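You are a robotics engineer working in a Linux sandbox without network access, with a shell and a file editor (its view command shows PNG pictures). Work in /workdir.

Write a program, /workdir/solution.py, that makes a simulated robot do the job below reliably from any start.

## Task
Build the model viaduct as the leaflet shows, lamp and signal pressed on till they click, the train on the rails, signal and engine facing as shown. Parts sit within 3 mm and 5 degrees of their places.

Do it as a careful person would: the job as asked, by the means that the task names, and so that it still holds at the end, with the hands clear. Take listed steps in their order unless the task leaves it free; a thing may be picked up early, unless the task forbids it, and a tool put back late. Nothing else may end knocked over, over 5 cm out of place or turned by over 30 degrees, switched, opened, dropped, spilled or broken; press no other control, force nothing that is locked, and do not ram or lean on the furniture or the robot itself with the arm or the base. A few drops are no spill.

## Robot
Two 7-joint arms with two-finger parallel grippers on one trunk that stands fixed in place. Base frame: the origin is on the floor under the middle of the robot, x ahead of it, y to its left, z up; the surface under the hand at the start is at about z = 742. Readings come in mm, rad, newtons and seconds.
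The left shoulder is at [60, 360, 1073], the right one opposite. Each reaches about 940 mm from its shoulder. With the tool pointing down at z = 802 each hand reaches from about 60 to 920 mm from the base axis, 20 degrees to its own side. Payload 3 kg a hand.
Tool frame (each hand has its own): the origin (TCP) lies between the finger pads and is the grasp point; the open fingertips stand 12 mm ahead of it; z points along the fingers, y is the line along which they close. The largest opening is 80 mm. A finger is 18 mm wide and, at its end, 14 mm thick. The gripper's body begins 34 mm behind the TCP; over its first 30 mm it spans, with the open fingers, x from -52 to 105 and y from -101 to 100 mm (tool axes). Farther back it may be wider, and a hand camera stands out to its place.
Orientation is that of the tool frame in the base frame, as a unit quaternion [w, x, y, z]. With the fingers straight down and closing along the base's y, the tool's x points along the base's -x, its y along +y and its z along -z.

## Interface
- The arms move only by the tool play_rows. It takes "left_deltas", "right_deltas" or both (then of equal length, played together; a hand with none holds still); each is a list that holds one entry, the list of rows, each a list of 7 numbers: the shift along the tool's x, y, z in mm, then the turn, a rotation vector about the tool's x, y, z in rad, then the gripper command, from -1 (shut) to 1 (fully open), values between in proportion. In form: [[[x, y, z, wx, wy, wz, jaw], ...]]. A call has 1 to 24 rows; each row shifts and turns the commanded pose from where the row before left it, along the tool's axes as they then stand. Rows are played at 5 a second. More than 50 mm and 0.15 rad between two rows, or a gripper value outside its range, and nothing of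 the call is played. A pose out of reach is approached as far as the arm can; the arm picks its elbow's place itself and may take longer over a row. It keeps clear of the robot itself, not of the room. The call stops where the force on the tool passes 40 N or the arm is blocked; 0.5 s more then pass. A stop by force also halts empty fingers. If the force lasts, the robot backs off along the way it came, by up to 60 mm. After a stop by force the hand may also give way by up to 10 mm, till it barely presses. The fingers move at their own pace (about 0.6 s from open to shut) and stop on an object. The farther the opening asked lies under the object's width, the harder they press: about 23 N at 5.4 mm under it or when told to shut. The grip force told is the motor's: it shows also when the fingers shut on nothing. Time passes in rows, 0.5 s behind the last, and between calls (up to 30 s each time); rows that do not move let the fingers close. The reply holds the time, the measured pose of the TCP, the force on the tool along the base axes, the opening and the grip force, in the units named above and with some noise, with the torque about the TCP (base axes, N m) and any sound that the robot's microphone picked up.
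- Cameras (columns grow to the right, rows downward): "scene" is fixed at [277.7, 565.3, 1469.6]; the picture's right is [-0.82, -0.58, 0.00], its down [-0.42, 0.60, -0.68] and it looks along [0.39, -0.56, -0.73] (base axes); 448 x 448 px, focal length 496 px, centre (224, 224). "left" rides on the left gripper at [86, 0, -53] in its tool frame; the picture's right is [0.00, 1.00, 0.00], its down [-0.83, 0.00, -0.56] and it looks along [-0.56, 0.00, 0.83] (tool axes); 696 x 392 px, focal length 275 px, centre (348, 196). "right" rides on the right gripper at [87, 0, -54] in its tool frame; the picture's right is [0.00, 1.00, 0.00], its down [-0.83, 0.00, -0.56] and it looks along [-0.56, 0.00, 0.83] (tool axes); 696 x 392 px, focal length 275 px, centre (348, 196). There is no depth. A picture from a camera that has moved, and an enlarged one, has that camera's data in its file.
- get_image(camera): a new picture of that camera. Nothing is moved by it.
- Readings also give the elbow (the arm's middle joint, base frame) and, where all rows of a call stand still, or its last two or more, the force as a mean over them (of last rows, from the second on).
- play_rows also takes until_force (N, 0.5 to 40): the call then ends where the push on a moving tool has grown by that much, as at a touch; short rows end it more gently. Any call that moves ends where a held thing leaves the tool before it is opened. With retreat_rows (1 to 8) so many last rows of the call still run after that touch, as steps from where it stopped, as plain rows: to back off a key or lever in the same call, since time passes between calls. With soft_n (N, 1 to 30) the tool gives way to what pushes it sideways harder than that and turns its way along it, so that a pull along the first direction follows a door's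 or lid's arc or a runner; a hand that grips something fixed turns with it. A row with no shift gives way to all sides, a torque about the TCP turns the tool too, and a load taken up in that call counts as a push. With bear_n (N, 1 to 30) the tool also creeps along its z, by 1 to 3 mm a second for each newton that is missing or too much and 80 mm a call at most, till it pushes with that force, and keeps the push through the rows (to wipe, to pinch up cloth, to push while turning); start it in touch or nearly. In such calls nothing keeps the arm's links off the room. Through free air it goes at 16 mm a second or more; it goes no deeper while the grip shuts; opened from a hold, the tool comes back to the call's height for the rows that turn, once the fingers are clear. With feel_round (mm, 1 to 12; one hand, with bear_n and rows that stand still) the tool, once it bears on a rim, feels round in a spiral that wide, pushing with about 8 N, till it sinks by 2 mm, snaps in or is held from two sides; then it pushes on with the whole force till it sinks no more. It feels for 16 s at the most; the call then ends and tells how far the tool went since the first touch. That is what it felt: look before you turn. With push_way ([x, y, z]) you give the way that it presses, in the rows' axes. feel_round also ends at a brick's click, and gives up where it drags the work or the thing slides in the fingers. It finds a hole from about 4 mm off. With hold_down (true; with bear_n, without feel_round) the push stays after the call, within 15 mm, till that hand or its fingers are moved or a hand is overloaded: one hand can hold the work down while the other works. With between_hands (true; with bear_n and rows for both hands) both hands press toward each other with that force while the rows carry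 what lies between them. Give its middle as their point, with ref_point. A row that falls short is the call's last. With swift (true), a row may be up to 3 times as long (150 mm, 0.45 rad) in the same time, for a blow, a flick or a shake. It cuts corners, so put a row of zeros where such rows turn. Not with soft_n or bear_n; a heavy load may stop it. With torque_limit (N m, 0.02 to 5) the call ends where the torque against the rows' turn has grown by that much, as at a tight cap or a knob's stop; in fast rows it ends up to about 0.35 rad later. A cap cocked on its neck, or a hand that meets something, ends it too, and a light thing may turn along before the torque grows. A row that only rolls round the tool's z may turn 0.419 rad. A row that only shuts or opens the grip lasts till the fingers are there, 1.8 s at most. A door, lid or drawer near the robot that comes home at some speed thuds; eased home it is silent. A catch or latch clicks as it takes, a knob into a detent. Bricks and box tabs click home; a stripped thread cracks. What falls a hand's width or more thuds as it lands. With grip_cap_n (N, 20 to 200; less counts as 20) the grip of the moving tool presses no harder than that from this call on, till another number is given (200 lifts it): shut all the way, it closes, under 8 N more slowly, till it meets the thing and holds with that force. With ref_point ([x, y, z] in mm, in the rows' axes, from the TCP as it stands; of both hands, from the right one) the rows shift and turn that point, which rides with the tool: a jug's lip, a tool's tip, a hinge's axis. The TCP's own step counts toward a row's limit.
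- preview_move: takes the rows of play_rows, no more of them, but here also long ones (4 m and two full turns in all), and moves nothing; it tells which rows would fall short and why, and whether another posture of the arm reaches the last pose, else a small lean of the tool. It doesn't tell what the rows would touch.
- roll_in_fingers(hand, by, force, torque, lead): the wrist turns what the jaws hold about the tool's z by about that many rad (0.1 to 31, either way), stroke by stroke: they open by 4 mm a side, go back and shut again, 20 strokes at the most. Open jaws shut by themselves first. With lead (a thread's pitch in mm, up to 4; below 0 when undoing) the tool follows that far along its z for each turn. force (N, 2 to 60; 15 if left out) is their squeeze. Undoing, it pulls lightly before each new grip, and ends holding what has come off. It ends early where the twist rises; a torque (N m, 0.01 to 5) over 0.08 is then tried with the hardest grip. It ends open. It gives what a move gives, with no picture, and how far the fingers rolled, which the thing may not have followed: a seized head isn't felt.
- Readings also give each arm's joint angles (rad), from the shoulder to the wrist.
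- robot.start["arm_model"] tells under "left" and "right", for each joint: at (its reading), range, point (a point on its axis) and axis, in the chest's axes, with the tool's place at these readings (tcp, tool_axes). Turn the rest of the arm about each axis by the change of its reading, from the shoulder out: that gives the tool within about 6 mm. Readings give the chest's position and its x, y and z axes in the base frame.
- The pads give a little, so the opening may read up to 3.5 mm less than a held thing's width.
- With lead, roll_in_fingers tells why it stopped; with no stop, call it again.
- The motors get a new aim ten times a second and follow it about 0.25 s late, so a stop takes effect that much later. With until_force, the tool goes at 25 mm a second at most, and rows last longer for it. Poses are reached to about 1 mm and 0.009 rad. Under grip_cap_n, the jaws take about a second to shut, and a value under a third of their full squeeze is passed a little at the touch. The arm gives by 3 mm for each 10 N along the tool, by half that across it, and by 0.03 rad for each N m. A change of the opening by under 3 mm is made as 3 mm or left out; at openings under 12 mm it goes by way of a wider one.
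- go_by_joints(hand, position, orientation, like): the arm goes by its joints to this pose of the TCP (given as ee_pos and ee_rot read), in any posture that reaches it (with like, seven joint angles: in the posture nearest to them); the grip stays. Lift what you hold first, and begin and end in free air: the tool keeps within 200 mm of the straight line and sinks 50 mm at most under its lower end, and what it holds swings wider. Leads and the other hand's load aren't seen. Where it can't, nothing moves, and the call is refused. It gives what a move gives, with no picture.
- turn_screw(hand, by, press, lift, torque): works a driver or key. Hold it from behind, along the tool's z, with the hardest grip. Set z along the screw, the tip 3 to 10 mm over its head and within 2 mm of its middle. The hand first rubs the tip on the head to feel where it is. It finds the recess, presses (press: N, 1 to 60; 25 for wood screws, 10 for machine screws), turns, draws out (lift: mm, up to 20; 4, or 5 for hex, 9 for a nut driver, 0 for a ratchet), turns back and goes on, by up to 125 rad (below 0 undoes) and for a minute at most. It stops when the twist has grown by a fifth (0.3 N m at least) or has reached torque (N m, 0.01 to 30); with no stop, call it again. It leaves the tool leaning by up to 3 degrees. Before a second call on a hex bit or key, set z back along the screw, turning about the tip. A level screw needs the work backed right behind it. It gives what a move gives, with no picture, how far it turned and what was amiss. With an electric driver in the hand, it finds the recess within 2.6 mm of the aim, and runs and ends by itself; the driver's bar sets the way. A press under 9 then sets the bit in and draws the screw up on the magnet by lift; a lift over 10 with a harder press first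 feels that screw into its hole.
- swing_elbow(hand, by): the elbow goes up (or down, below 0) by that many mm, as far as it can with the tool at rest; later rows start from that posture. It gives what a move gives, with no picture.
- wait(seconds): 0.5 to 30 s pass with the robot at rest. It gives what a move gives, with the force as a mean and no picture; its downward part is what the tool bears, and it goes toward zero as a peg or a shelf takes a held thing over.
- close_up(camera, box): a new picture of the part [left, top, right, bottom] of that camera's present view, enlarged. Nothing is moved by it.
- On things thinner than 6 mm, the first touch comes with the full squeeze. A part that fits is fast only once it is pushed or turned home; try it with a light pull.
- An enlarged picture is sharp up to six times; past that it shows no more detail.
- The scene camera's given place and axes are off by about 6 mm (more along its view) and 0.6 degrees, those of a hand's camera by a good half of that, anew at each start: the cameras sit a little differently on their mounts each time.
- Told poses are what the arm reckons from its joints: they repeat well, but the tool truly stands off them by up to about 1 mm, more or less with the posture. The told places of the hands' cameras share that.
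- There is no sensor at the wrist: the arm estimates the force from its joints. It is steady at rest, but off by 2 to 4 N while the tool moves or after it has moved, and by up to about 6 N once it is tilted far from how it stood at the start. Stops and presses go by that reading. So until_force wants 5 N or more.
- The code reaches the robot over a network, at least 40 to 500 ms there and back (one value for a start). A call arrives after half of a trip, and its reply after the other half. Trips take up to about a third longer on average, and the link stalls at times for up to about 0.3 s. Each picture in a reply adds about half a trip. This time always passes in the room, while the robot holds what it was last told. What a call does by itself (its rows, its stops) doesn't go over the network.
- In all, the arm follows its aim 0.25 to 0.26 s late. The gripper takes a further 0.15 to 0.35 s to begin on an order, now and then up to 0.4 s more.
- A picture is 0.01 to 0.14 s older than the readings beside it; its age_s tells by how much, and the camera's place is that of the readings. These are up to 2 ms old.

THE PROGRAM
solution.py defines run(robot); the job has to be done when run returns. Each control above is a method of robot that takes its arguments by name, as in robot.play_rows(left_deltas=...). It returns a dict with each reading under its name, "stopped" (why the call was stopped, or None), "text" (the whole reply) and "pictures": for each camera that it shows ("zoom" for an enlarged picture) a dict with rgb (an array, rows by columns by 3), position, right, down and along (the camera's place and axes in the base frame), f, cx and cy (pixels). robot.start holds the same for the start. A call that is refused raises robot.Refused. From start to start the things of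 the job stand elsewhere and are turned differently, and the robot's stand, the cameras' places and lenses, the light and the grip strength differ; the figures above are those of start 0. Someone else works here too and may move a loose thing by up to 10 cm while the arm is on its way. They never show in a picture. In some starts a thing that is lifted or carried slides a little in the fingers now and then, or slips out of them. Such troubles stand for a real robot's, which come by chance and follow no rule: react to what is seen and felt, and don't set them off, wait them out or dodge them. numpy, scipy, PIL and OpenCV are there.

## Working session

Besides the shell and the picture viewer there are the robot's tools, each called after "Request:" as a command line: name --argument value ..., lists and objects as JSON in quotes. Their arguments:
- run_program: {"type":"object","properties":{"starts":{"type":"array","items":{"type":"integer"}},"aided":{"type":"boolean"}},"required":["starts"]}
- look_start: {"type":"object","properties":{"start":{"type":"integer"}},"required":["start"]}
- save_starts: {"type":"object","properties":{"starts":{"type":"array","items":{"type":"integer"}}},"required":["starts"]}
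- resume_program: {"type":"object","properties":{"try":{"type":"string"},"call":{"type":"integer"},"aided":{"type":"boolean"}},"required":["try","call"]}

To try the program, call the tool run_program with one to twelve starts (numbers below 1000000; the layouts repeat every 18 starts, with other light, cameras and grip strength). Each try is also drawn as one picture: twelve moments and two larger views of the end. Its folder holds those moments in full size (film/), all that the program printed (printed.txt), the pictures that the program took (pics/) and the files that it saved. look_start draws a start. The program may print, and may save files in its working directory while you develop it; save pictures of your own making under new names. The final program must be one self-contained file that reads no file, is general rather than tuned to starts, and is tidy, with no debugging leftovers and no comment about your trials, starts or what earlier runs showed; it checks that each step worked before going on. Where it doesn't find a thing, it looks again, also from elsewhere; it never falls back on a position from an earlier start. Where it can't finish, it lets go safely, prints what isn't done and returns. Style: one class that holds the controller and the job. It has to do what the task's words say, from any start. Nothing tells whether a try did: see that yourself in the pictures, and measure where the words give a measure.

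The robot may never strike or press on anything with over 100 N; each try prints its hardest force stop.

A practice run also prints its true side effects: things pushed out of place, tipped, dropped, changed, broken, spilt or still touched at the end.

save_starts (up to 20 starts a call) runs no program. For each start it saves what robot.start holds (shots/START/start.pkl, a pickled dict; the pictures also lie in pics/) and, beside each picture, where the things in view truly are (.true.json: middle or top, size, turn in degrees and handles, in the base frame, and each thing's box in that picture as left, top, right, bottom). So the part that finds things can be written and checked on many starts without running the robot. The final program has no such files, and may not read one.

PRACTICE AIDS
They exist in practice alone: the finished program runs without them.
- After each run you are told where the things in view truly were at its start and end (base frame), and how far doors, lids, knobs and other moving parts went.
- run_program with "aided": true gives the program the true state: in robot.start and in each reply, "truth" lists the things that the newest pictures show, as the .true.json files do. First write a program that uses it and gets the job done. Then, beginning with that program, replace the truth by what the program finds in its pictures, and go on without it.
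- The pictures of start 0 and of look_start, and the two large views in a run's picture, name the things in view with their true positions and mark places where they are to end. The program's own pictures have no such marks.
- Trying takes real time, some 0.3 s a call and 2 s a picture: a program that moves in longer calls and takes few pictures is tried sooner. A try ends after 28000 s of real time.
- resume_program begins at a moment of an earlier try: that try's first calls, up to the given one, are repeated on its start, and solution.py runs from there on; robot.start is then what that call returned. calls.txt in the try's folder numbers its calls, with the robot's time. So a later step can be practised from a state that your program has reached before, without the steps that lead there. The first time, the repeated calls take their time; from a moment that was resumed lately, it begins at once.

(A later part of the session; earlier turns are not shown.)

```bash
cd /workdir; sed -n 421,840p src/60_job.py
```

```text
        for reaches in ((4,), (12, 4), (30, 10, 4)):
            frame = self.base.frame
            for reach in reaches:
                frame = slide_to_edges(views, whole, frame, others, level_moves(whole, reach), reach)
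            frame, support, _ = snap_to_edges(views, whole, frame, others, stiffness_of((3, 3, 1.5), (0.3, 0.3, 2)), spreads=(1.2, 0.6))
            if support > 0.45 + 0.05 * (len(reaches) - 1):
                break
        else:
            note_fit('model', views[-1], whole, frame, support, self.base.frame) #D
            raise RuntimeError('the model is not where it was')
        self.move_model(frame)
        near = [place[2, 3] + form.high[2] > slot.place[2, 3] - 25 for form, place in members]
        others += [(form, frame @ place) for (form, place), close in zip(members, near) if not close]
        supports = assembly([member for member, close in zip(members, near) if close])
        site, support, _ = snap_to_edges(views, supports, frame, others, stiffness_of((0.7, 0.7, 0.5), (0.3, 0.3, 0.5)), spreads=(0.6, 0.3, 0.2))
        note_fit('site', views[-1], supports, site, support, frame) #D
        return site @ slot.place

    # ------------------------------------------------------------ planning

    def cloud_at_turn(self, slot, part):
        """What will stand about the part when the slot's turn has come."""
        earlier = [other for other in self.slots[:slot.number] if not other.part]
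        used = [other for other in self.parts if not other.slot and other.kind is not slot.kind
                and any(other.kind is step.kind for step in earlier)]
        return np.vstack([self.cloud([part, *used]), *(apply(self.base.frame @ step.place, step.kind.skin) for step in earlier)])

    def free_spots(self, kind, cloud, aside=False):
        """Level spots, on the mat or before it, with much room about them, the best first: in the middle, or aside."""
        near, right, far, left = self.mat
        spots = [np.array([x, y, TABLE_Z - 2 * (x < near)]) for x in np.arange(near - 115, far - 40, 25) for y in range(-330, 331, 30)
                 if (abs(x - near) > kind.radius or kind.radius > 70) and right + 40 < y < left - 70 - kind.radius and 375 < x < 720]
        cloud = cloud[::5]

        def worth(spot):
            room = (np.linalg.norm(cloud[:, :2] - spot[:2], axis=1) - 0.9 * (cloud[:, 2] - TABLE_Z).clip(0, 80)).min()
            return min(room, 50 + kind.radius) - (0.3 if aside else 0.12) * np.hypot(spot[0] - 500, abs(spot[1]) - 250 * aside)

        chosen = []
        for spot in sorted(spots, key=worth, reverse=True):
            if all(np.linalg.norm(spot - other) > (50 if kind.name in POSTS else 90) for other in chosen):
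                chosen.append(spot)
        return chosen[:14 if kind.name in POSTS else 6]

    def costs_at(self, kind, frame, grasps, cloud, seating=False):
        return grasp_costs(list(self.arms.values()), kind, frame, grasps, cloud, seating)

    def take_costs(self, part, grasps, cloud):
        return self.costs_at(part.kind, part.frame, [SimpleNamespace(frame=grasp.taking, opening=grasp.opening) for grasp in grasps], cloud)

    def options(self, part, slot, grasps):
        """What each hand and grasp costs for taking the part, and for seating it either way round in the slot."""
        kind, later = part.kind, self.cloud_at_turn(slot, part)
        twins = kind.symmetry if kind.name != 'lamp' else [pose()]
        unfit = [0 if grasp.from_top or kind.name not in POSTS else np.inf for grasp in grasps]
        seat = [1.5 * self.costs_at(kind, self.base.frame @ slot.place @ twin, grasps, later, True) + unfit for twin in twins]
        return SimpleNamespace(part=part, slot=slot, grasps=grasps, twins=twins, seat=np.array(seat), later=later,
                               take=self.take_costs(part, grasps, self.cloud([part])))

    def makeshift_grasps(self, part, slot):
        options = self.options(part, slot, part.kind.pinches())
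        return best_for_each_move(part.kind, options.grasps, np.vstack([options.take, *options.seat]))

    def plan(self, options, spot=None, early=False):
        """The best next move of a part toward its slot, by way of the spot if need be; an early move ends at the spot."""
        part, twins, leave = options.part, options.twins, options.seat.copy()
        unrest = 2 * max(0, self.mishaps[options.slot.number] - 1)
        own = [grasp.cost for grasp in options.grasps] + unrest * self.random.random(len(options.grasps))
        ends = [self.base.frame @ options.slot.place @ twin for twin in twins]
        if spot is not None:
            cloud = np.vstack([self.cloud([part]), options.later]) if early else self.cloud([part])
            stages = stages_at(spot, part.kind, part.frame, cloud)
            between = np.reshape([self.costs_at(part.kind, stage, options.grasps, cloud) for stage in stages], (-1, *options.take.shape))
            for _ in range(4):
                onward = (between + own + leave.min(0)).min((1, 2), keepdims=True)
                leave = np.concatenate([options.seat, between + REGRASP_COST + (onward.clip(0, 99) if early else onward)])
            ends += stages
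        leave[:early * len(twins)] = np.inf
        total = leave + options.take + own
        end, hand, grasp = np.unravel_index(total.argmin(), total.shape)
        return SimpleNamespace(cost=total.min(), part=part, slot=options.slot, early=early, hand=HANDS[hand], meeting=None,
                               grasp=options.grasps[grasp], end=ends[end], twin=twins[end] if end < len(twins) else None)

    def best_plan(self, parts, slot, early=False):
        """The cheapest next move of any of the parts toward the slot, with usual grasps if they will do; or None."""
        cheapest = partial(min, key=lambda plan: plan.cost)
        post = slot.kind.name in POSTS
        best, enough = SimpleNamespace(cost=np.inf), REGRASP_COST * (3.5 if post else 2.2)
        for makeshift in (False, True)[:1 if post else 2]:
            choices = [self.options(part, slot, grasps_of(part.kind, part.frame) + (self.makeshift_grasps(part, slot) if makeshift else []))
                       for part in parts]
            choices = [options for options in choices if np.isfinite(options.take.min())]
            best = cheapest([best, *(self.plan(options, early=early) for options in choices)])
            for options in choices if best.cost > REGRASP_COST + 5 else ():
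                for spot in self.free_spots(slot.kind, np.vstack([self.cloud([options.part]), options.later]), early and not post):
                    best = cheapest(best, self.plan(options, spot, early))
                    if best.cost < enough:
                        return best
            if best.cost < enough:
                break
        return best if np.isfinite(best.cost) else cheapest(filter(None, map(self.plan_hand_over, parts, repeat(slot))), default=None)

    def plan_hand_over(self, part, slot):
        """A move in which a part that can't be turned upright on the table is passed from one hand to the other."""
        kind, cloud = part.kind, self.cloud([part])
        if part.frame[2, 2] > 0.8 or kind.radius < 70:
            return None
        grasps = kind.pinches()
        own = np.array([grasp.cost for grasp in grasps])
        take = self.costs_at(kind, part.frame, grasps, cloud) + own
        takers = varied(grasps, posture_costs(kind, pose(TABLE_Z * Z), grasps) + own)
        pairs = [(cost + more - 4 * first.frame[:3, 2] @ second.frame[:3, 2], giver, first, second)
                 for giver in (0, 1) for cost, first in varied(grasps, take[giver]) for more, second in takers
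                 if np.linalg.norm(first.frame[:3, 3] - second.frame[:3, 3]) > 60]
        pairs = (pair for pair in sorted(pairs, key=lambda pair: pair[0]) if hands_apart(*pair[2:], 20))
        stages = [stage for spot in self.free_spots(kind, cloud) for stage in stages_at(spot, kind, part.frame, cloud) if stage[2, 2] > 0.9]
        for cost, giver, first, second in islice(pairs, 40):
            meeting = meeting_pose(self.arms.values(), kind, (first, second)[::1 - 2 * giver], cloud)
            leave = [self.costs_at(kind, stage, [second], cloud)[1 - giver, 0] for stage in stages] if meeting is not None else []
            if np.isfinite(min(leave, default=np.inf)):
                return SimpleNamespace(cost=cost, part=part, slot=slot, early=False, hand=HANDS[giver], grasp=first,
                                       meeting=meeting, second=second, end=stages[np.argmin(leave)], twin=None)
        return None

    def cheapest_take(self, part, cloud):
        grasps = grasps_of(part.kind, part.frame)
        return (self.take_costs(part, grasps, cloud) + [grasp.cost for grasp in grasps]).min()

    def last_slot_for(self, part):
        return [slot for slot in self.slots if slot.kind is part.kind and not slot.part][-1]

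    def next_move(self, slot):
        """First any part that the growing model would shut in, else the slot's own part, else one that lies in its way."""
        for part in self.loose():
            own = self.last_slot_for(part)
            if own.kind is not slot.kind and part.early_moves < 3 and np.linalg.norm(part.frame[:2, 3] - self.base.frame[:2, 3]) < 330:
                later = self.cheapest_take(part, self.cloud_at_turn(own, part))
                if later > 6 and self.cheapest_take(part, self.cloud([part])) < later - 2:
                    plan = self.best_plan([part], own, early=True)
                    if plan:
                        return plan
        parts, goal = self.loose(slot.kind), self.base.frame @ slot.place
        for part in self.loose():
            if gap_between(slot.kind, goal, apply(part.frame, part.kind.skin), 3) < 3:
                plan = self.best_plan([part], slot if part.kind is slot.kind else self.last_slot_for(part), part.kind is not slot.kind)
                if plan:
                    return plan
                raise RuntimeError(f'the {part.kind.name} is in the way')
        plan = self.best_plan(parts, slot)
        neighbours = sorted((np.linalg.norm(other.frame[:2, 3] - spot) - other.kind.radius, i) for part in parts
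                            for spot in (part.frame[:2, 3], (480, 0)) for i, other in enumerate(self.loose()) if other is not part)
        for distance, i in neighbours:
            if plan is None and distance < 130 and self.loose()[i].early_moves < 3:
                plan = self.best_plan([self.loose()[i]], self.last_slot_for(self.loose()[i]), early=True)
        if plan is None:
            raise RuntimeError(f'there is no way to take the {slot.kind.name} to its place')
        return plan

    # ------------------------------------------------------------ handling

    def take(self, plan):
        """Goes over the part, looks again, and grips it; gives the plan as it then stands."""
        part = plan.part
        for _ in range(4):
            note_plan(plan) #D
            hand, grasp = plan.hand, plan.grasp
            if abs(self.opening[hand] - grasp.opening) > 1:
                self.set_jaws(hand, grasp.opening)
            self.go(hand, shifted(part.frame @ grasp.taking, 50 * way_off(part.frame @ grasp.taking)))
            if self.measure_loose(hand, part) < 5:
                break
            plan = self.best_plan([part], plan.slot, plan.early)
            if plan is None:
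                raise RuntimeError(f'the {part.kind.name} cannot be taken where it now lies')
        else:
            raise RuntimeError(f'the {part.kind.name} does not keep still')
        target = part.frame @ grasp.taking
        self.move(hand, shifted(target, 35 * way_off(target)))
        if self.feel_toward(hand, target, 7, 5) > 2:
            raise RuntimeError(f'the fingers met something on their way to the {part.kind.name}')
        self.load[hand] = self.grip(hand, part, grasp, target)
        part.frame = None
        return plan

    def grip(self, hand, part, grasp, target):
        """Shuts the fingers at a grasp's pose; gives the load that they then hold."""
        self.set_jaws(hand, 0)
        if abs(self.gap(hand) + 1 - grasp.width) > 3.5:
            self.phantoms.append((part.kind, apply(target @ inverse(grasp.taking), part.kind.centre)))
            raise RuntimeError(f'the fingers missed the {part.kind.name}')
        off_centre = twist_between(pose(), inverse(self.tool(hand)) @ target) * (1, 0, 1, 0, 1, 0)
        return SimpleNamespace(part=part, width=grasp.width, opening=grasp.opening,
                               offset=twisted(inverse(grasp.frame), off_centre, np.zeros(3)))

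    def look_at_load(self, hand, around=()):
        """Measures the held part; gives the picture, in which that part now counts as blocking the view."""
        load = self.load[hand]
        view = self.look(hand, np.vstack([apply(self.tool(hand) @ load.offset, load.part.kind.corners), *around]))
        self.measure_load(hand, view)
        view.blockers.append((load.part.kind, view.tool @ load.offset))
        return view

    def release(self, hand):
        self.set_jaws(hand, self.load[hand].opening)
        load = self.load.pop(hand)
        load.part.frame = self.tool(hand) @ load.offset
        self.back_off(hand)

    def set_down(self, hand, frame):
        """Leaves the held part on the table."""
        load = self.load[hand]
        self.go(hand, shifted(frame @ inverse(load.offset), 25 * Z))
        self.look_at_load(hand)
        target = frame @ inverse(load.offset)
        self.move(hand, shifted(target, 9 * Z))
        self.feel_toward(hand, shifted(target, -7 * Z), 5, 1.5)
        wide = min(80, load.opening + 24)
        if crowding(target, wide, self.cloud()) < 2 and height_over_table(fingers(wide), target) > 2:
            load.opening = wide
        self.release(hand)
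        load.part.frame = shifted(load.part.frame, (frame[2, 3] - load.part.frame[2, 3]) * Z)

    def hand_over(self, plan):
        """Passes the held part to the other hand."""
        giver, taker = plan.hand, other_hand(plan.hand)
        load = self.load[giver]
        self.go(giver, plan.meeting @ inverse(load.offset))
        self.look_at_load(giver)
        target = self.tool(giver) @ load.offset @ plan.second.frame
        self.set_jaws(taker, plan.second.opening)
        self.travel(taker, target @ pose(-60 * Z))
        self.move(taker, target)
        taken = self.grip(taker, load.part, plan.second, target)
        self.set_jaws(giver, load.opening)
        self.load = {taker: taken}
        self.play(giver, line(self.aim[giver], self.aim[giver] @ pose(-60 * Z), 10))

    def line_up(self, hand, slot, twin, views, height):
        """Brings the held part to a height just over its slot; gives the tool's pose that seats it."""
        load = self.load[hand]
        goal = self.base.frame @ slot.place @ twin
        for _ in range(4):
            target = shifted(goal @ inverse(load.offset), height * Z)
            if angle_between(target, self.aim[hand]) > 6:
                self.rise(hand, 20)
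                self.go(hand, shifted(target, 12 * Z))
            self.move(hand, shifted(target, max(0, self.aim[hand][2, 3] - target[2, 3] - 8) * Z), target)
            view = self.look_at_load(hand, [apply(goal, slot.kind.corners) + spread for spread in 25 * np.r_[[X, Y, -X, -Y, -Z]]])
            held = view.tool @ load.offset
            goal = self.measure_model([*views, view], slot) @ twin
            if slot.kind.name == 'lamp':
                goal = upright_like(goal, held)
            miss = apply(shifted(goal, height * Z), slot.kind.corners) - apply(held, slot.kind.corners)
            note('miss', np.abs(miss).max(0)) #D
            if np.linalg.norm(miss * (1, 1, 0.5), axis=1).max() < 2.5:
                return goal @ inverse(held) @ self.aim[hand]
        raise RuntimeError(f'the {slot.kind.name} will not line up')

    def seat(self, hand, slot, twin, views, height):
        """Lowers the held part into its slot from a height at which it is clear of the model; tells whether it went in."""
        target = self.line_up(hand, slot, twin, views, height)
        self.move(hand, shifted(target, (height - 1.5) * Z))
        if slot.kind.name in POSTS:
            return self.press_on(hand, target)
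        return self.feel_toward(hand, shifted(target, -2.5 * Z), 7, 1.5) < 2.5 + 2

    def build_in(self, hand, slot, twin):
        """Carries the held part to its slot, seats it and lets go."""
        load, cloud = self.load[hand], self.cloud()
        goal = self.base.frame @ slot.place @ twin
        height = next((rise for rise in range(11, 60, 2) if gap_between(slot.kind, shifted(goal, rise * Z), cloud, 4) >= 4), 60)
        over = shifted(goal @ inverse(load.offset), (height + 18) * Z)
        beside = [shifted(over, side * 55 * over[:3, 1]) for side in (1, -1)]
        beside.sort(key=lambda tool: np.linalg.norm(tool[:2, 3] - (60, 360 * SIDE[hand])))
        self.go(hand, next((tool for tool in beside if self.way_to(hand, tool, 10)), over))
        views = [self.look_at_load(hand, [apply(goal, 1.5 * slot.kind.corners) - 40 * Z])]
        self.go(hand, shifted(self.measure_model(views, slot) @ twin @ inverse(load.offset), (height + 12) * Z))
        for _ in range(3):
            if self.seat(hand, slot, twin, views, height):
                load.part.pressed = slot.kind.name in POSTS
                self.release(hand)
                return self.check_built_in(hand, slot, load.part)
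            self.rise(hand, height)
        raise RuntimeError(f'the {slot.kind.name} does not go in')

    def press_on(self, hand, target):
        """Presses a post that has found its stud harder and harder; tells whether it clicked home."""
        self.clicked = False
        if self.feel_toward(hand, shifted(target, -3 * Z), 6, 1.2) > 3 + 5.5:
            return False
        for depth in (7, 12, 16, 18):
            if not self.clicked and np.linalg.norm(self.reading[hand + '_force']) < 33:
                note('press', depth, self.tool(hand)[2, 3] - target[2, 3]) #D
                self.feel_toward(hand, shifted(target, -depth * Z), 25, 1.2)
        self.play(hand, line(self.aim[hand], shifted(target, (self.tool(hand)[2, 3] - target[2, 3] - 0.5) * Z), 4))
        note('pressed', self.clicked, self.tool(hand)[2, 3] - target[2, 3]) #D
        return self.clicked

    def check_built_in(self, hand, slot, part):
        kind = slot.kind
        view = self.look(hand, apply(part.frame, 1.6 * kind.corners - 0.6 * kind.centre))
        view.blockers.append((kind, part.frame))
        goal = self.measure_model([view], slot, [part])
        view.blockers.pop()
        frame, sureness = settle([view], kind, part.frame, self.things([part]), 2.5, loose=3)
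        note_fit('built', view, kind, frame, sureness, min((goal @ twin for twin in kind.symmetry), key=partial(angle_between, frame))) #D
        part.frame = frame
        if sureness < SURE - 0.08:
            self.lose(part)
        if part.frame is None or not sits_at(kind, frame, goal):
            raise RuntimeError(f'the {kind.name} does not sit right')
        self.enter(part, slot)

    # ------------------------------------------------------------ the job

    def advance(self, slot):
        """Moves a part into the slot, or a stage nearer to it."""
        goal = self.base.frame @ slot.place
        for part in self.loose(slot.kind):
            if sits_at(part.kind, part.frame, goal) and part.pressed == (part.kind.name in POSTS):
                return self.enter(part, slot)
            if part.pressed and np.linalg.norm(part.frame[:3, 3] - goal[:3, 3]) < 6:
                raise RuntimeError(f'the {part.kind.name} has clicked on askew')
        plan = self.take(self.next_move(slot))
        plan.part.early_moves += plan.early
        self.rise(plan.hand, 25)
        if plan.meeting is not None:
            self.hand_over(plan)
            self.set_down(other_hand(plan.hand), plan.end)
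        elif plan.twin is None:
            self.set_down(plan.hand, plan.end)
        else:
            self.build_in(plan.hand, slot, plan.twin)

    def inspect(self):
        """Looks the finished model over from both ends."""
        for end in (-70, 70):
            point = apply(self.base.frame, (end, 0, 100))
            hand = 'left' if point[1] > self.base.frame[1, 3] else 'right'
            self.review(self.views_from(hand, [(point, heading, 25, 230) for heading in (-35, 35)], 1.3))

    def put_away(self, hand):
        """Gets rid of the held part on a free spot, however it sits in the fingers."""
        load = self.load[hand]
        kind, cloud = load.part.kind, self.cloud()
        grasp = SimpleNamespace(frame=inverse(load.offset), opening=load.opening)
        stages = [stage for spot in self.free_spots(kind, cloud) for stage in stages_at(spot, kind, self.tool(hand) @ load.offset, cloud)]
        costs = [grasp_costs([self.arms[hand]], kind, stage, [grasp], cloud)[0, 0] for stage in stages]
        target = stages[np.argmin(costs)] @ grasp.frame
        self.go(hand, shifted(target, 45 * Z))
        spare = min(height_over_table(form, target) for form in (HAND_BODY, fingers(load.opening)))
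        self.feel_toward(hand, shifted(target, -min(spare, 20) * Z), 6, 3)
        self.release(hand)
        self.lose(load.part)

    def withdraw(self):
        """Frees the hands from whatever they touch or hold."""
        for hand in HANDS:
            if hand not in self.load and self.opening[hand] == 0:
                self.set_jaws(hand, min(80, self.gap(hand) + 9))
            if hand in self.load:
                self.rise(hand, 25)
                self.put_away(hand)
            elif self.aim[hand][2, 3] < TABLE_Z + 200:
                self.back_off(hand)

    def recover(self, spot, swing):
        """Clears up after a mishap at a spot, and looks how things stand now."""
        self.withdraw()
        if all(part.last_seen is None for part in self.lost()):
            self.look_around(spot, swing)

    def build(self):
        """Works on the first empty slot till there is none; after a mishap it clears up and looks again first."""
        spot = None
        for _ in range(90):
            number = next((slot.number for slot in self.slots if not slot.part), len(self.slots))
            swing = 25 * self.mishaps[number] - 25
            try:
                note_state(self) if spot is None else 0 #D
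                if spot is not None:
                    self.recover(spot, swing)
                    spot = None
                elif number == len(self.slots):
                    self.inspect()
                    if len(self.built()) == len(self.slots):
                        return
                elif any(part.kind is self.slots[number].kind or part.last_seen is not None for part in self.lost()):
                    self.look_for_lost(swing)
                else:
                    self.advance(self.slots[number])
            except (RuntimeError, self.robot.Refused) as mishap:
                note('MISHAP', mishap) #D
                self.mishaps[number] += 1
                spot = min((self.tool(hand)[:3, 3] for hand in HANDS), key=lambda position: position[2])
                if self.mishaps[number] > 7:
                    raise
        raise RuntimeError('the work gets no further')

    def run(self):
        try:
            self.survey()
            self.build()
        except (RuntimeError, self.robot.Refused) as mishap:
            missing = ', '.join(slot.kind.name for slot in self.slots if not slot.part)
            print(f'Gave up: {mishap}. Not built in: {missing or "nothing, but the last check is not done"}.')
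        for step in (self.withdraw, self.withdraw, *(partial(self.park, hand) for hand in HANDS)):
            try:
                step()
            except (RuntimeError, self.robot.Refused) as mishap:
                print(f'Could not clear the hands away: {mishap}.')


def run(robot):
    ViaductBuilder(robot).run()
```

```bash
cd /workdir; cat sim.py; cat debug.py; cat dev.py; cat lg.sh sm.sh; cat d22.py; cat d21.py
```

```text
"""offline kinematic simulation of the job: perfect perception, checks ways against the true geometry"""
from dev import *
import dev
OUT=[]; WAYS=[]
def lean(t): return round(float(np.degrees(np.arccos(np.clip(-t[2,2],-1,1)))))
def note_plan(p):
    t=p.part.frame@p.grasp.taking; e=p.end@(p.grasp if p.meeting is None else p.second).frame
    OUT.append(f"{p.part.kind.name[:4]}:{p.hand[0]}{p.cost:.0f}/w{p.grasp.width:.0f}/{lean(t)},{lean(e)}{'S' if p.grasp.taking is not p.grasp.frame else ''}{'H' if p.meeting is not None else ''}{'E' if p.early else ''}{'' if p.twin is not None else '*'+str(p.end[:2,3].round().astype(int))}")
    for k,(T,h) in enumerate(((t,p.hand),(e,p.hand if p.meeting is None else other_hand(p.hand)))):
        q=solve_arm(CUR[0].arms[h],[T])[0][0]
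        if abs(q[4])>1.2 or q[5]<.35: OUT.append(f'<{k}:{q[4]:.1f},{q[5]:.1f}>')
CUR=[None]
def note(*a):
    if a[0]=='MISHAP': OUT.append(f'!!{a[1]}!!'); raise KeyboardInterrupt
dev.note_plan=note_plan; dev.note=note
class Sim(ViaductBuilder):
    def tool(s,hand): return s.aim[hand] if hasattr(s,'aim') else ViaductBuilder.tool(s,hand)
    def gap(s,hand): return s.load[hand].width if hand in s.load else s.opening[hand]
    def wound_up(s,hand): return 0
    def straighten(s,hand,target=None): OUT.append('(STRAIGHTEN)'); s.aim[hand]=pose((540,250*SIDE[hand],1040),turn(Y,180))
    def play(s,hand,poses,**o):
        s.parked[hand]=False; way=[s.aim[hand],*poses]; s.rows+=len(poses)
        for a,b in zip(way,way[1:]):
            tw=twist_between(a,b); assert np.linalg.norm(tw[:3])<50 and np.linalg.norm(tw[3:])<.15,tw
        if solve_arm(s.arms[hand],way)[1][1:].min()<0: OUT.append('(reach)')
        if hand in s.load and len(poses)>8 and not o:
            l=s.load[hand]; cl=s.cloud(); forms=[(HAND_BODY,pose()),(l.part.kind,l.offset)]
            g=min(gap_between(f,t@p,cl,20) for t in poses[2:-2] for f,p in forms); h=np.array([height_over_table(l.part.kind,t@l.offset) for t in poses])
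            WAYS.append((l.part.kind.name,len(poses),g,h.mean(),h.max(),[t@l.offset for t in poses],s.things()))
        s.aim[hand]=poses[-1]
    def set_jaws(s,hand,o): s.opening[hand]=o
    def grip(s,hand,part,grasp,target): return SimpleNamespace(part=part,width=grasp.width,opening=grasp.opening,offset=inverse(grasp.frame))
    def feel_toward(s,hand,target,force,step):
        if hand in s.load: target=shifted(target,(7 if force==5 else 2.5)*Z)
        s.play(hand,line(s.aim[hand],target,step),until_force=1); return 0
    def press_on(s,hand,target): s.aim[hand]=target; return True
    def measure_loose(s,hand,part): return 0
    def look_at_load(s,hand,around=()): return SimpleNamespace(tool=s.aim[hand])
    def measure_model(s,views,slot,but=()): return s.base.frame@slot.place
    def check_built_in(s,hand,slot,part): s.enter(part,slot)
    def inspect(s): pass
def make(s):
    B=world(s); B.__class__=Sim; B.rows=0; CUR[0]=B; B.robot.Refused=ZeroDivisionError; OUT.clear(); WAYS.clear(); return B
def go(B):
    try: B.build(); return True
    except KeyboardInterrupt: return False
if __name__=='__main__':
    for s in map(int,sys.argv[1:]):
        t0=time.time(); B=make(s); ok=go(B)
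        print(s,ok,f'{time.time()-t0:.0f}s rows',B.rows,'mingap %.1f'%min(w[2] for w in WAYS),'meanh %.0f'%np.average([w[3] for w in WAYS],weights=[w[1] for w in WAYS]),' '.join(OUT),flush=True)
        pickle.dump([(*w[:6],[(k.name,T) for k,T in w[6]]) for w in WAYS],open(f'v/ways{s}.pkl','wb'))
# ---- dev only
import pickle, time, traceback, resource
_SELF = [None]
_LOG = open('log.txt', 'w', buffering=1); _REC = []; _T0 = time.time(); _N = [0, 0]
np.set_printoptions(legacy='1.25', suppress=True, precision=1, linewidth=200)
def _f(x):
    if isinstance(x, np.ndarray) and x.shape == (4, 4):
        return f'<{x[0,3]:.1f},{x[1,3]:.1f},{x[2,3]:.1f} yaw{np.degrees(np.arctan2(x[1,0],x[0,0])):.1f} tilt{np.degrees(np.arccos(np.clip(x[2,2],-1,1))):.1f}>'
    if isinstance(x, (float, np.floating)): return f'{x:.2f}'
    return str(x)
def note(*a): print(f'[{time.time()-_T0:.0f}s c{_N[1]}]', *map(_f, a), file=_LOG)
def note_play(self, hand, rows, options):
    r = self.reading; t = self.tool(hand); extra = [l for l in r['text'].split('\n') if l.strip() and 'joints allow' not in l and not l.startswith(('left_', 'right_', 'time', 'chest', 'truth')) and 'stops so far' not in l]
    note(' play', hand[0], len(rows), options or '', f"t={r['time']:.0f}", t[:3, 3], 'err', t[:3, 3] - self.aim[hand][:3, 3], angle_between(t, self.aim[hand]), 'F', r[hand + '_force'], 'gap', self.gap(hand), (r['stopped'] or '')[:70], ' | '.join(l for l in extra if l not in (r['stopped'] or ''))[:300])
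def note_view(self, hand, view, picture, gap):
    view.number = _N[0]; _N[0] += 1; _SELF[0] = self
    _REC.append(dict(what='view', n=view.number, call=_N[1], hand=hand, jpg=cv2.imencode('.png', picture['rgb'])[1], f=view.f, cx=picture['cx'], cy=picture['cy'], camera=view.camera, raw=np.allclose(self.mount_error[hand], np.eye(4)), tool=view.tool, gap=gap, truth=_TRUTH[0]))
def note_fit(what, view, form, frame, sure, prior):
    name = getattr(form, 'name', 'asm'); d = apply(frame, form.centre) - apply(prior, form.centre)
    note(what, f'v{view.number}', name, float(sure), frame, 'd', d, np.degrees(rotation_between(prior, frame)))
    _REC.append(dict(what=what, n=view.number, name=name, members=[(m.name, p) for m, p in form.members], frame=frame, prior=prior, sure=sure, blockers=[(b.name, p) for b, p in view.blockers[1:]]))
def note_world(self):
    note('world', self.mat, [p.kind.name for p in self.parts if p.frame is None])
    _REC.append(dict(what='world', mat=self.mat, fixtures=self.fixtures, base=self.base.frame, parts=[(p.kind.name, p.frame) for p in self.parts]))
def note_plan(p):
    t = p.part.frame @ p.grasp.frame; e = p.end @ p.grasp.frame
    lean = lambda t: round(float(np.degrees(np.arccos(np.clip(-t[2, 2], -1, 1)))))
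    note('PLAN', p.part.kind.name, p.hand, 'cost', p.cost, 'w', p.grasp.width, 'lean', lean(t), lean(e), 'from', p.part.frame, 'to', 'slot' if p.twin is not None else p.end)
def note_state(self):
    start = {k: v for k, v in self.robot.start.items() if k not in ('pictures', 'truth')}
    start['pictures'] = {c: {**p, 'rgb': p['rgb'].shape} for c, p in self.robot.start['pictures'].items()}
    st = {k: getattr(self, k) for k in ('aim', 'opening', 'mount', 'mount_error', 'parked', 'mat', 'fixtures')}
    st.update(start=start, base=self.base.frame, parts=[(p.frame, p.slot and p.slot.number, p.last_seen, p.early_moves, p.pressed) for p in self.parts], reading={k: v for k, v in self.reading.items() if k not in ('pictures', 'truth')})
    _REC.append(dict(what='state', call=_N[1], blob=pickle.dumps(st))); note('state', resource.getrusage(resource.RUSAGE_SELF).ru_maxrss // 1024)
def _restore(robot):
    import base64, zlib
    st = pickle.loads(zlib.decompress(base64.b64decode(_STATE[1]))); _N[1] = _STATE[0]
    robot.start = st.pop('start')
    for p in robot.start['pictures'].values(): p['rgb'] = np.zeros(p['rgb'], np.uint8)
    self = ViaductBuilder(robot); self.base.frame = st.pop('base')
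    for p, (frame, slot, seen, early, *more) in zip(self.parts, st.pop('parts')):
        p.frame, p.last_seen, p.early_moves = frame, seen, early; p.pressed = bool(more and more[0])
        if slot is not None: p.slot = self.slots[slot]; p.slot.part = p
    vars(self).update(st); self.survey = lambda: None
    self.run()
_STATE = None
_TRUTH = [None]
class _Robot:
    def __init__(s, r): s._r = r; s.start = r.start; s.Refused = r.Refused
    def __getattr__(s, name):
        def call(**k):
            _N[1] += 1; out = getattr(s._r, name)(**k); _TRUTH[0] = out.get('truth'); return out
        return call
_run = run
def run(robot):
    try: (_restore if _STATE else _run)(_Robot(robot))
    except Exception:
        note(traceback.format_exc()); print('CRASH', traceback.format_exc()[-300:])
    finally:
        for r in _REC:
            if r.get('raw'): r['camera'] = r['camera'] @ _SELF[0].mount_error[r['hand']]
        note('rss', resource.getrusage(resource.RUSAGE_SELF).ru_maxrss // 1024, 'cpu', time.process_time())
        pickle.dump(_REC, open('rec.pkl', 'wb'))
import pickle,sys,json,time,glob,os
for f in sorted(glob.glob('/workdir/src/*.py')): exec(compile(open(f).read(),f,'exec'))
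from PIL import Image
from sheet import sheet
np.set_printoptions(legacy='1.25',suppress=True,precision=2,linewidth=170)
def mkview(p,fix=np.eye(4)):
    R=np.array([p['right'],p['down'],p['along']]).T; U,_,V=np.linalg.svd(R)
    return SimpleNamespace(camera=pose(p['position'],U@V)@fix,f=p['f'],centre=np.array([p['cx'],p['cy']])-.5,rgb=p['rgb'],
        image=np.log(p['rgb'].astype(np.float32)+25),blockers=[])
def overlay(v,form,T,others=(),img=None,col=(0,255,255)):
    img=v.rgb.copy() if img is None else img
    t=trace_edges(v,form,T,list(others),1,0.3)
    if t is None: return img
    P=apply(T,form.edges.points[t.index]);H=form.edges.half[t.index]@T[:3,:3].T*0.6
    for a,b in zip(project(v,P-H)[0],project(v,P+H)[0]):
        cv2.line(img,tuple(np.rint(a*16).astype(int)),tuple(np.rint(b*16).astype(int)),col,1,cv2.LINE_AA,4)
    return img
NAMES={'scenic river base':'base','tall brick abutment':'abutment','brick pier':'pier','long brick parapet':'parapet','brick arch':'arch','viaduct deck':'deck','railway track':'track','model steam engine':'engine','model coal wagon':'wagon','model lineside hut':'hut','model lamp post':'lamp','model railway signal':'signal'}
def things_of(tr): return tr['things'] if isinstance(tr,dict) else tr
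MOUNT=pose((86,0,-53),np.array([[0,1,0],[-.8273,0,-.5617],[-.5617,0,.8273]]).T)
def realview(p,M=np.eye(4),gap=80):
    cam=told_camera(p); v=make_view(p,cam@M,cam@inverse(MOUNT),gap); v.rgb=p['rgb']; return v
def note(*a,**k): pass
note_state=note_play=note_view=note_fit=note_world=note_plan=note
def load_rec(run):
    R=pickle.load(open(glob.glob(f'/workdir/runs/{run}/rec.pkl')[0],'rb')); return R
def rec_view(R,n):
    r=[r for r in R if r['what']=='view' and r['n']==n][0]; rgb=cv2.imdecode(r['jpg'],1)
    v=make_view(dict(rgb=rgb,f=r['f'],cx=r['cx'],cy=r['cy']),r['camera'],r['tool'],r['gap']); v.rgb=rgb; v.truth=r['truth']; return v
def yawof(T): return np.degrees(np.arctan2(T[1,0],T[0,0]))
def restored(run, call=99999):
    R=load_rec(run); r=[r for r in R if r['what']=='state' and r['call']<=call][-1]; st=pickle.loads(r['blob']); start=st.pop('start')
    for p in start['pictures'].values(): p['rgb']=np.zeros(p['rgb'],np.uint8)
    B=ViaductBuilder(SimpleNamespace(start=start)); B.base.frame=st.pop('base')
    for p,(frame,slot,seen,early,*more) in zip(B.parts,st.pop('parts')):
        p.frame,p.last_seen,p.early_moves=frame,seen,early; p.pressed=bool(more and more[0])
        if slot is not None: p.slot=B.slots[slot]; p.slot.part=p
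    vars(B).update(st); B.call=r['call']; return B
def fs(x): return f'<{x[0,3]:.1f},{x[1,3]:.1f},{x[2,3]:.1f} yaw{yawof(x):.1f} tilt{np.degrees(np.arccos(np.clip(x[2,2],-1,1))):.1f}>'
def why(B,part,n=5,maxlean=70):
    kind=part.kind; gs=grasps_of(kind,part.frame); out=[]
    clouds={'fix':B.fixtures,'own':apply(part.frame,kind.skin)}
    for i,(k,T) in enumerate(B.things([part])):
        if np.linalg.norm(T[:3,3]-part.frame[:3,3])<300: clouds[k.name+str(i)]=apply(T,k.skin)
    for g in gs:
        t=part.frame@g.frame; lean=np.degrees(np.arccos(-t[2,2]))
        if lean>maxlean or abs(t[2,1])>.2: continue
        room=[solve_arm(a,[t])[1][0] for a in B.arms.values()]
        res={n:hand_gaps(t,g.opening,c) for n,c in clouds.items()}
        out.append((min(min(r[0],r[1]-2.7) for r in res.values()),f"w{g.width} lean{lean:.0f} yaw{yawof(t):.0f} room{np.array(room)} low{height_over_table(fingers(g.opening),t):.1f} "+str({n:np.array(r) for n,r in res.items() if r[0]<.5 or r[1]<3})))
    print(kind.name,fs(part.frame),len(gs),B.mat)
    for o in sorted(out,key=lambda o:-o[0])[:n]: print('   ',o[1])
def topview(B,name='v/top.png',extra=()):
    s=1.3; img=np.full((int(760*s),int(1000*s),3),235,np.uint8)
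    px=lambda P:np.rint(np.c_[(500-P[:,1])*s,(1050-P[:,0])*s]).astype(np.int32)
    n,r,f,l=B.mat; cv2.fillConvexPoly(img,px(np.array([[n,r],[f,r],[f,l],[n,l]])),(170,170,170))
    for p in px(B.fixtures[::3]): cv2.circle(img,tuple(p),1,(0,0,255),-1)
    for k,T in [*B.things(),*extra]:
        for so in k.solids: cv2.polylines(img,[cv2.convexHull(px(apply(T,so.points)))],True,(0,0,0),1)
        cv2.putText(img,getattr(k,'name','')[:4],tuple(px(T[None,:3,3])[0]+8),0,.4,(200,0,0),1)
    Image.fromarray(img).save(name)
RUNOF={**{s:f'015_start{s}' for s in (2,3,4,5)},**{s:f'017_start{s}' for s in (0,1,7,8,10,13)},**{s:f'018_start{s}' for s in (6,9,11,12,14,15,16,17)}}
def surveyed(s):
    R=load_rec(RUNOF[s]); return restored(RUNOF[s],[r for r in R if r['what']=='state'][0]['call'])
def world(s):
    B=surveyed(s); *fr,B.fixtures,B.mat=pickle.load(open(f'/workdir/v/world{s}.pkl','rb'))
    for p,f in zip(B.parts,fr): p.frame=f
    return B
#!/bin/bash
# lg.sh run [from-call] [to-call]
awk -v a=${2:-0} -v b=${3:-99999} '{ if (match($0,/ c[0-9]+\]/)) c=substr($0,RSTART+2,RLENGTH-3)+0; if (c>=a && c<=b) print }' /workdir/runs/$1/log.txt | grep -v '^    ' | sed -E "s/\{'until_force': ([0-9.]+)\}/UF\1/; s/stopped in row ([0-9]+) \((left|right) hand\)/STOP\1/; s/: the force on the tool changed.*as[a-z ]*//; s/^\[[0-9]+s /[/; s/ +/ /g" | cut -c1-${W:-200}
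#!/bin/bash
# summary of a run: plans, mishaps, finds after the survey
W=${W:-140} /workdir/lg.sh $1 ${2:-48} ${3:-99999} | grep -E 'PLAN|MISHAP|found|heard|Error' | sed -E 's/ err \[.*heard/ heard/; s/\.[0-9]+//g; s/ cost / /; s/ from / /'
from dev import *
K=make_kit(); Z0={}
for run in glob.glob('runs/01[579]_*/rec.pkl'):
    R=pickle.load(open(run,'rb')); mat=[r for r in R if r['what']=='world']
    if not mat: continue
    mat=mat[0]['mat']
    for r in R:
        if r['what']=='loose' and r['sure']>.5:
            k=K[r['name']]; c=apply(r['frame'],k.centre)
            if c[0]>mat[0]+45 and (r['frame'][2,2]>.95 or k.name in POSTS): Z0.setdefault(k.name,[]).append(r['frame'][2,3]-742 if r['frame'][2,2]>.95 else height_over_table(k,r['frame']))
for n,v in Z0.items(): print(n,len(v),np.median(v).round(2),np.std(v).round(2))
# lengthwise aliasing
for run in glob.glob('runs/01[79]_*/rec.pkl'):
    R=pickle.load(open(run,'rb'))
    for r in R:
        if r['what']=='loose' and K[r['name']].radius>70:
            k=K[r['name']]; v=rec_view(R,r['n']); f,s=settle([v],k,r['prior'],[],loose=3)
            T=[settle([v],k,f@pose(sh*X),[],loose=3) for sh in (-24,-16,-8,8,16,24)]
            b=max(T,key=lambda t:t[1]); d=(inverse(f)@b[0])[0,3]
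            if b[1]>s and abs(d)>2: print(run[5:16],r['n'],k.name,round(s,2),'->',round(b[1],2),'shift',round(d,1),'first moved',round((inverse(r['prior'])@f)[0,3],1))
from dev import *
K=make_kit()
for run in sys.argv[1:]:
    R=load_rec(run); V={r['n']:r for r in R if r['what']=='view'}
    for r in R:
        if r['what']=='load':
            t=V[r['n']]['tool']; k=K[r['name']]; d=(apply(r['frame'],k.centre)-apply(r['prior'],k.centre))@t[:3,:3]; a=np.degrees(rotation_between(r['prior'],r['frame']))@t[:3,:3]
            if r['sure']<.55 or farthest_apart(k,r['frame'],r['prior'])>2.2: print(run[-2:],r['n'],r['name'],round(r['sure'],2),d.round(1),a.round(1),'lean',round(np.degrees(np.arccos(-t[2,2]))))
```

```bash
cd /workdir; ls runs | tail -20; cat runs/020*/printed.txt | head -60
```

```text
017_start1
017_start10
017_start13
017_start7
017_start8
018_start11
018_start12
018_start14
018_start15
018_start16
018_start17
018_start6
018_start9
019_start23
019_start27
019_start28
019_start30
019_start33
019_start34
020_start0
ok {'stopped': None, 'every row is in reach': ''} 
 every row is in reach
far {'stopped': None, 'right hand would fall short': 'row 3, 4, 5, 6 (row 3: the arm is stretched; short by 130.0 mm and 0.0 rad; another posture of the arm reaches the last pose)'} 
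 right hand would fall short: row 3, 4, 5, 6 (row 3: the arm is stretched; short by 130.0 mm and 0.0 rad; another posture of the arm reaches the last pose)
roll {'stopped': None, 'right hand would fall short': 'row 4, 5, 6 (row 4: joint 2, 7 at its end (1 is at the shoulder); short by 1.0 mm and 0.209 rad; another posture of the arm reaches the last pose)'} 
 right hand would fall short: row 4, 5, 6 (row 4: joint 2, 7 at its end (1 is at the shoulder); short by 1.0 mm and 0.209 rad; another posture of the arm reaches the last pose)
other {'stopped': None, 'right hand would fall short': 'row 2 (row 2: the arm would meet the other arm; short by 125.0 mm and 0.0 rad; no clear posture reaches the last pose from here)'} 
 right hand would fall short: row 2 (row 2: the arm would meet the other arm; short by 125.0 mm and 0.0 rad; no clear posture reaches the last pose from here)
low {'stopped': None, 'every row is in reach': ''} 
 every row is in reach
```

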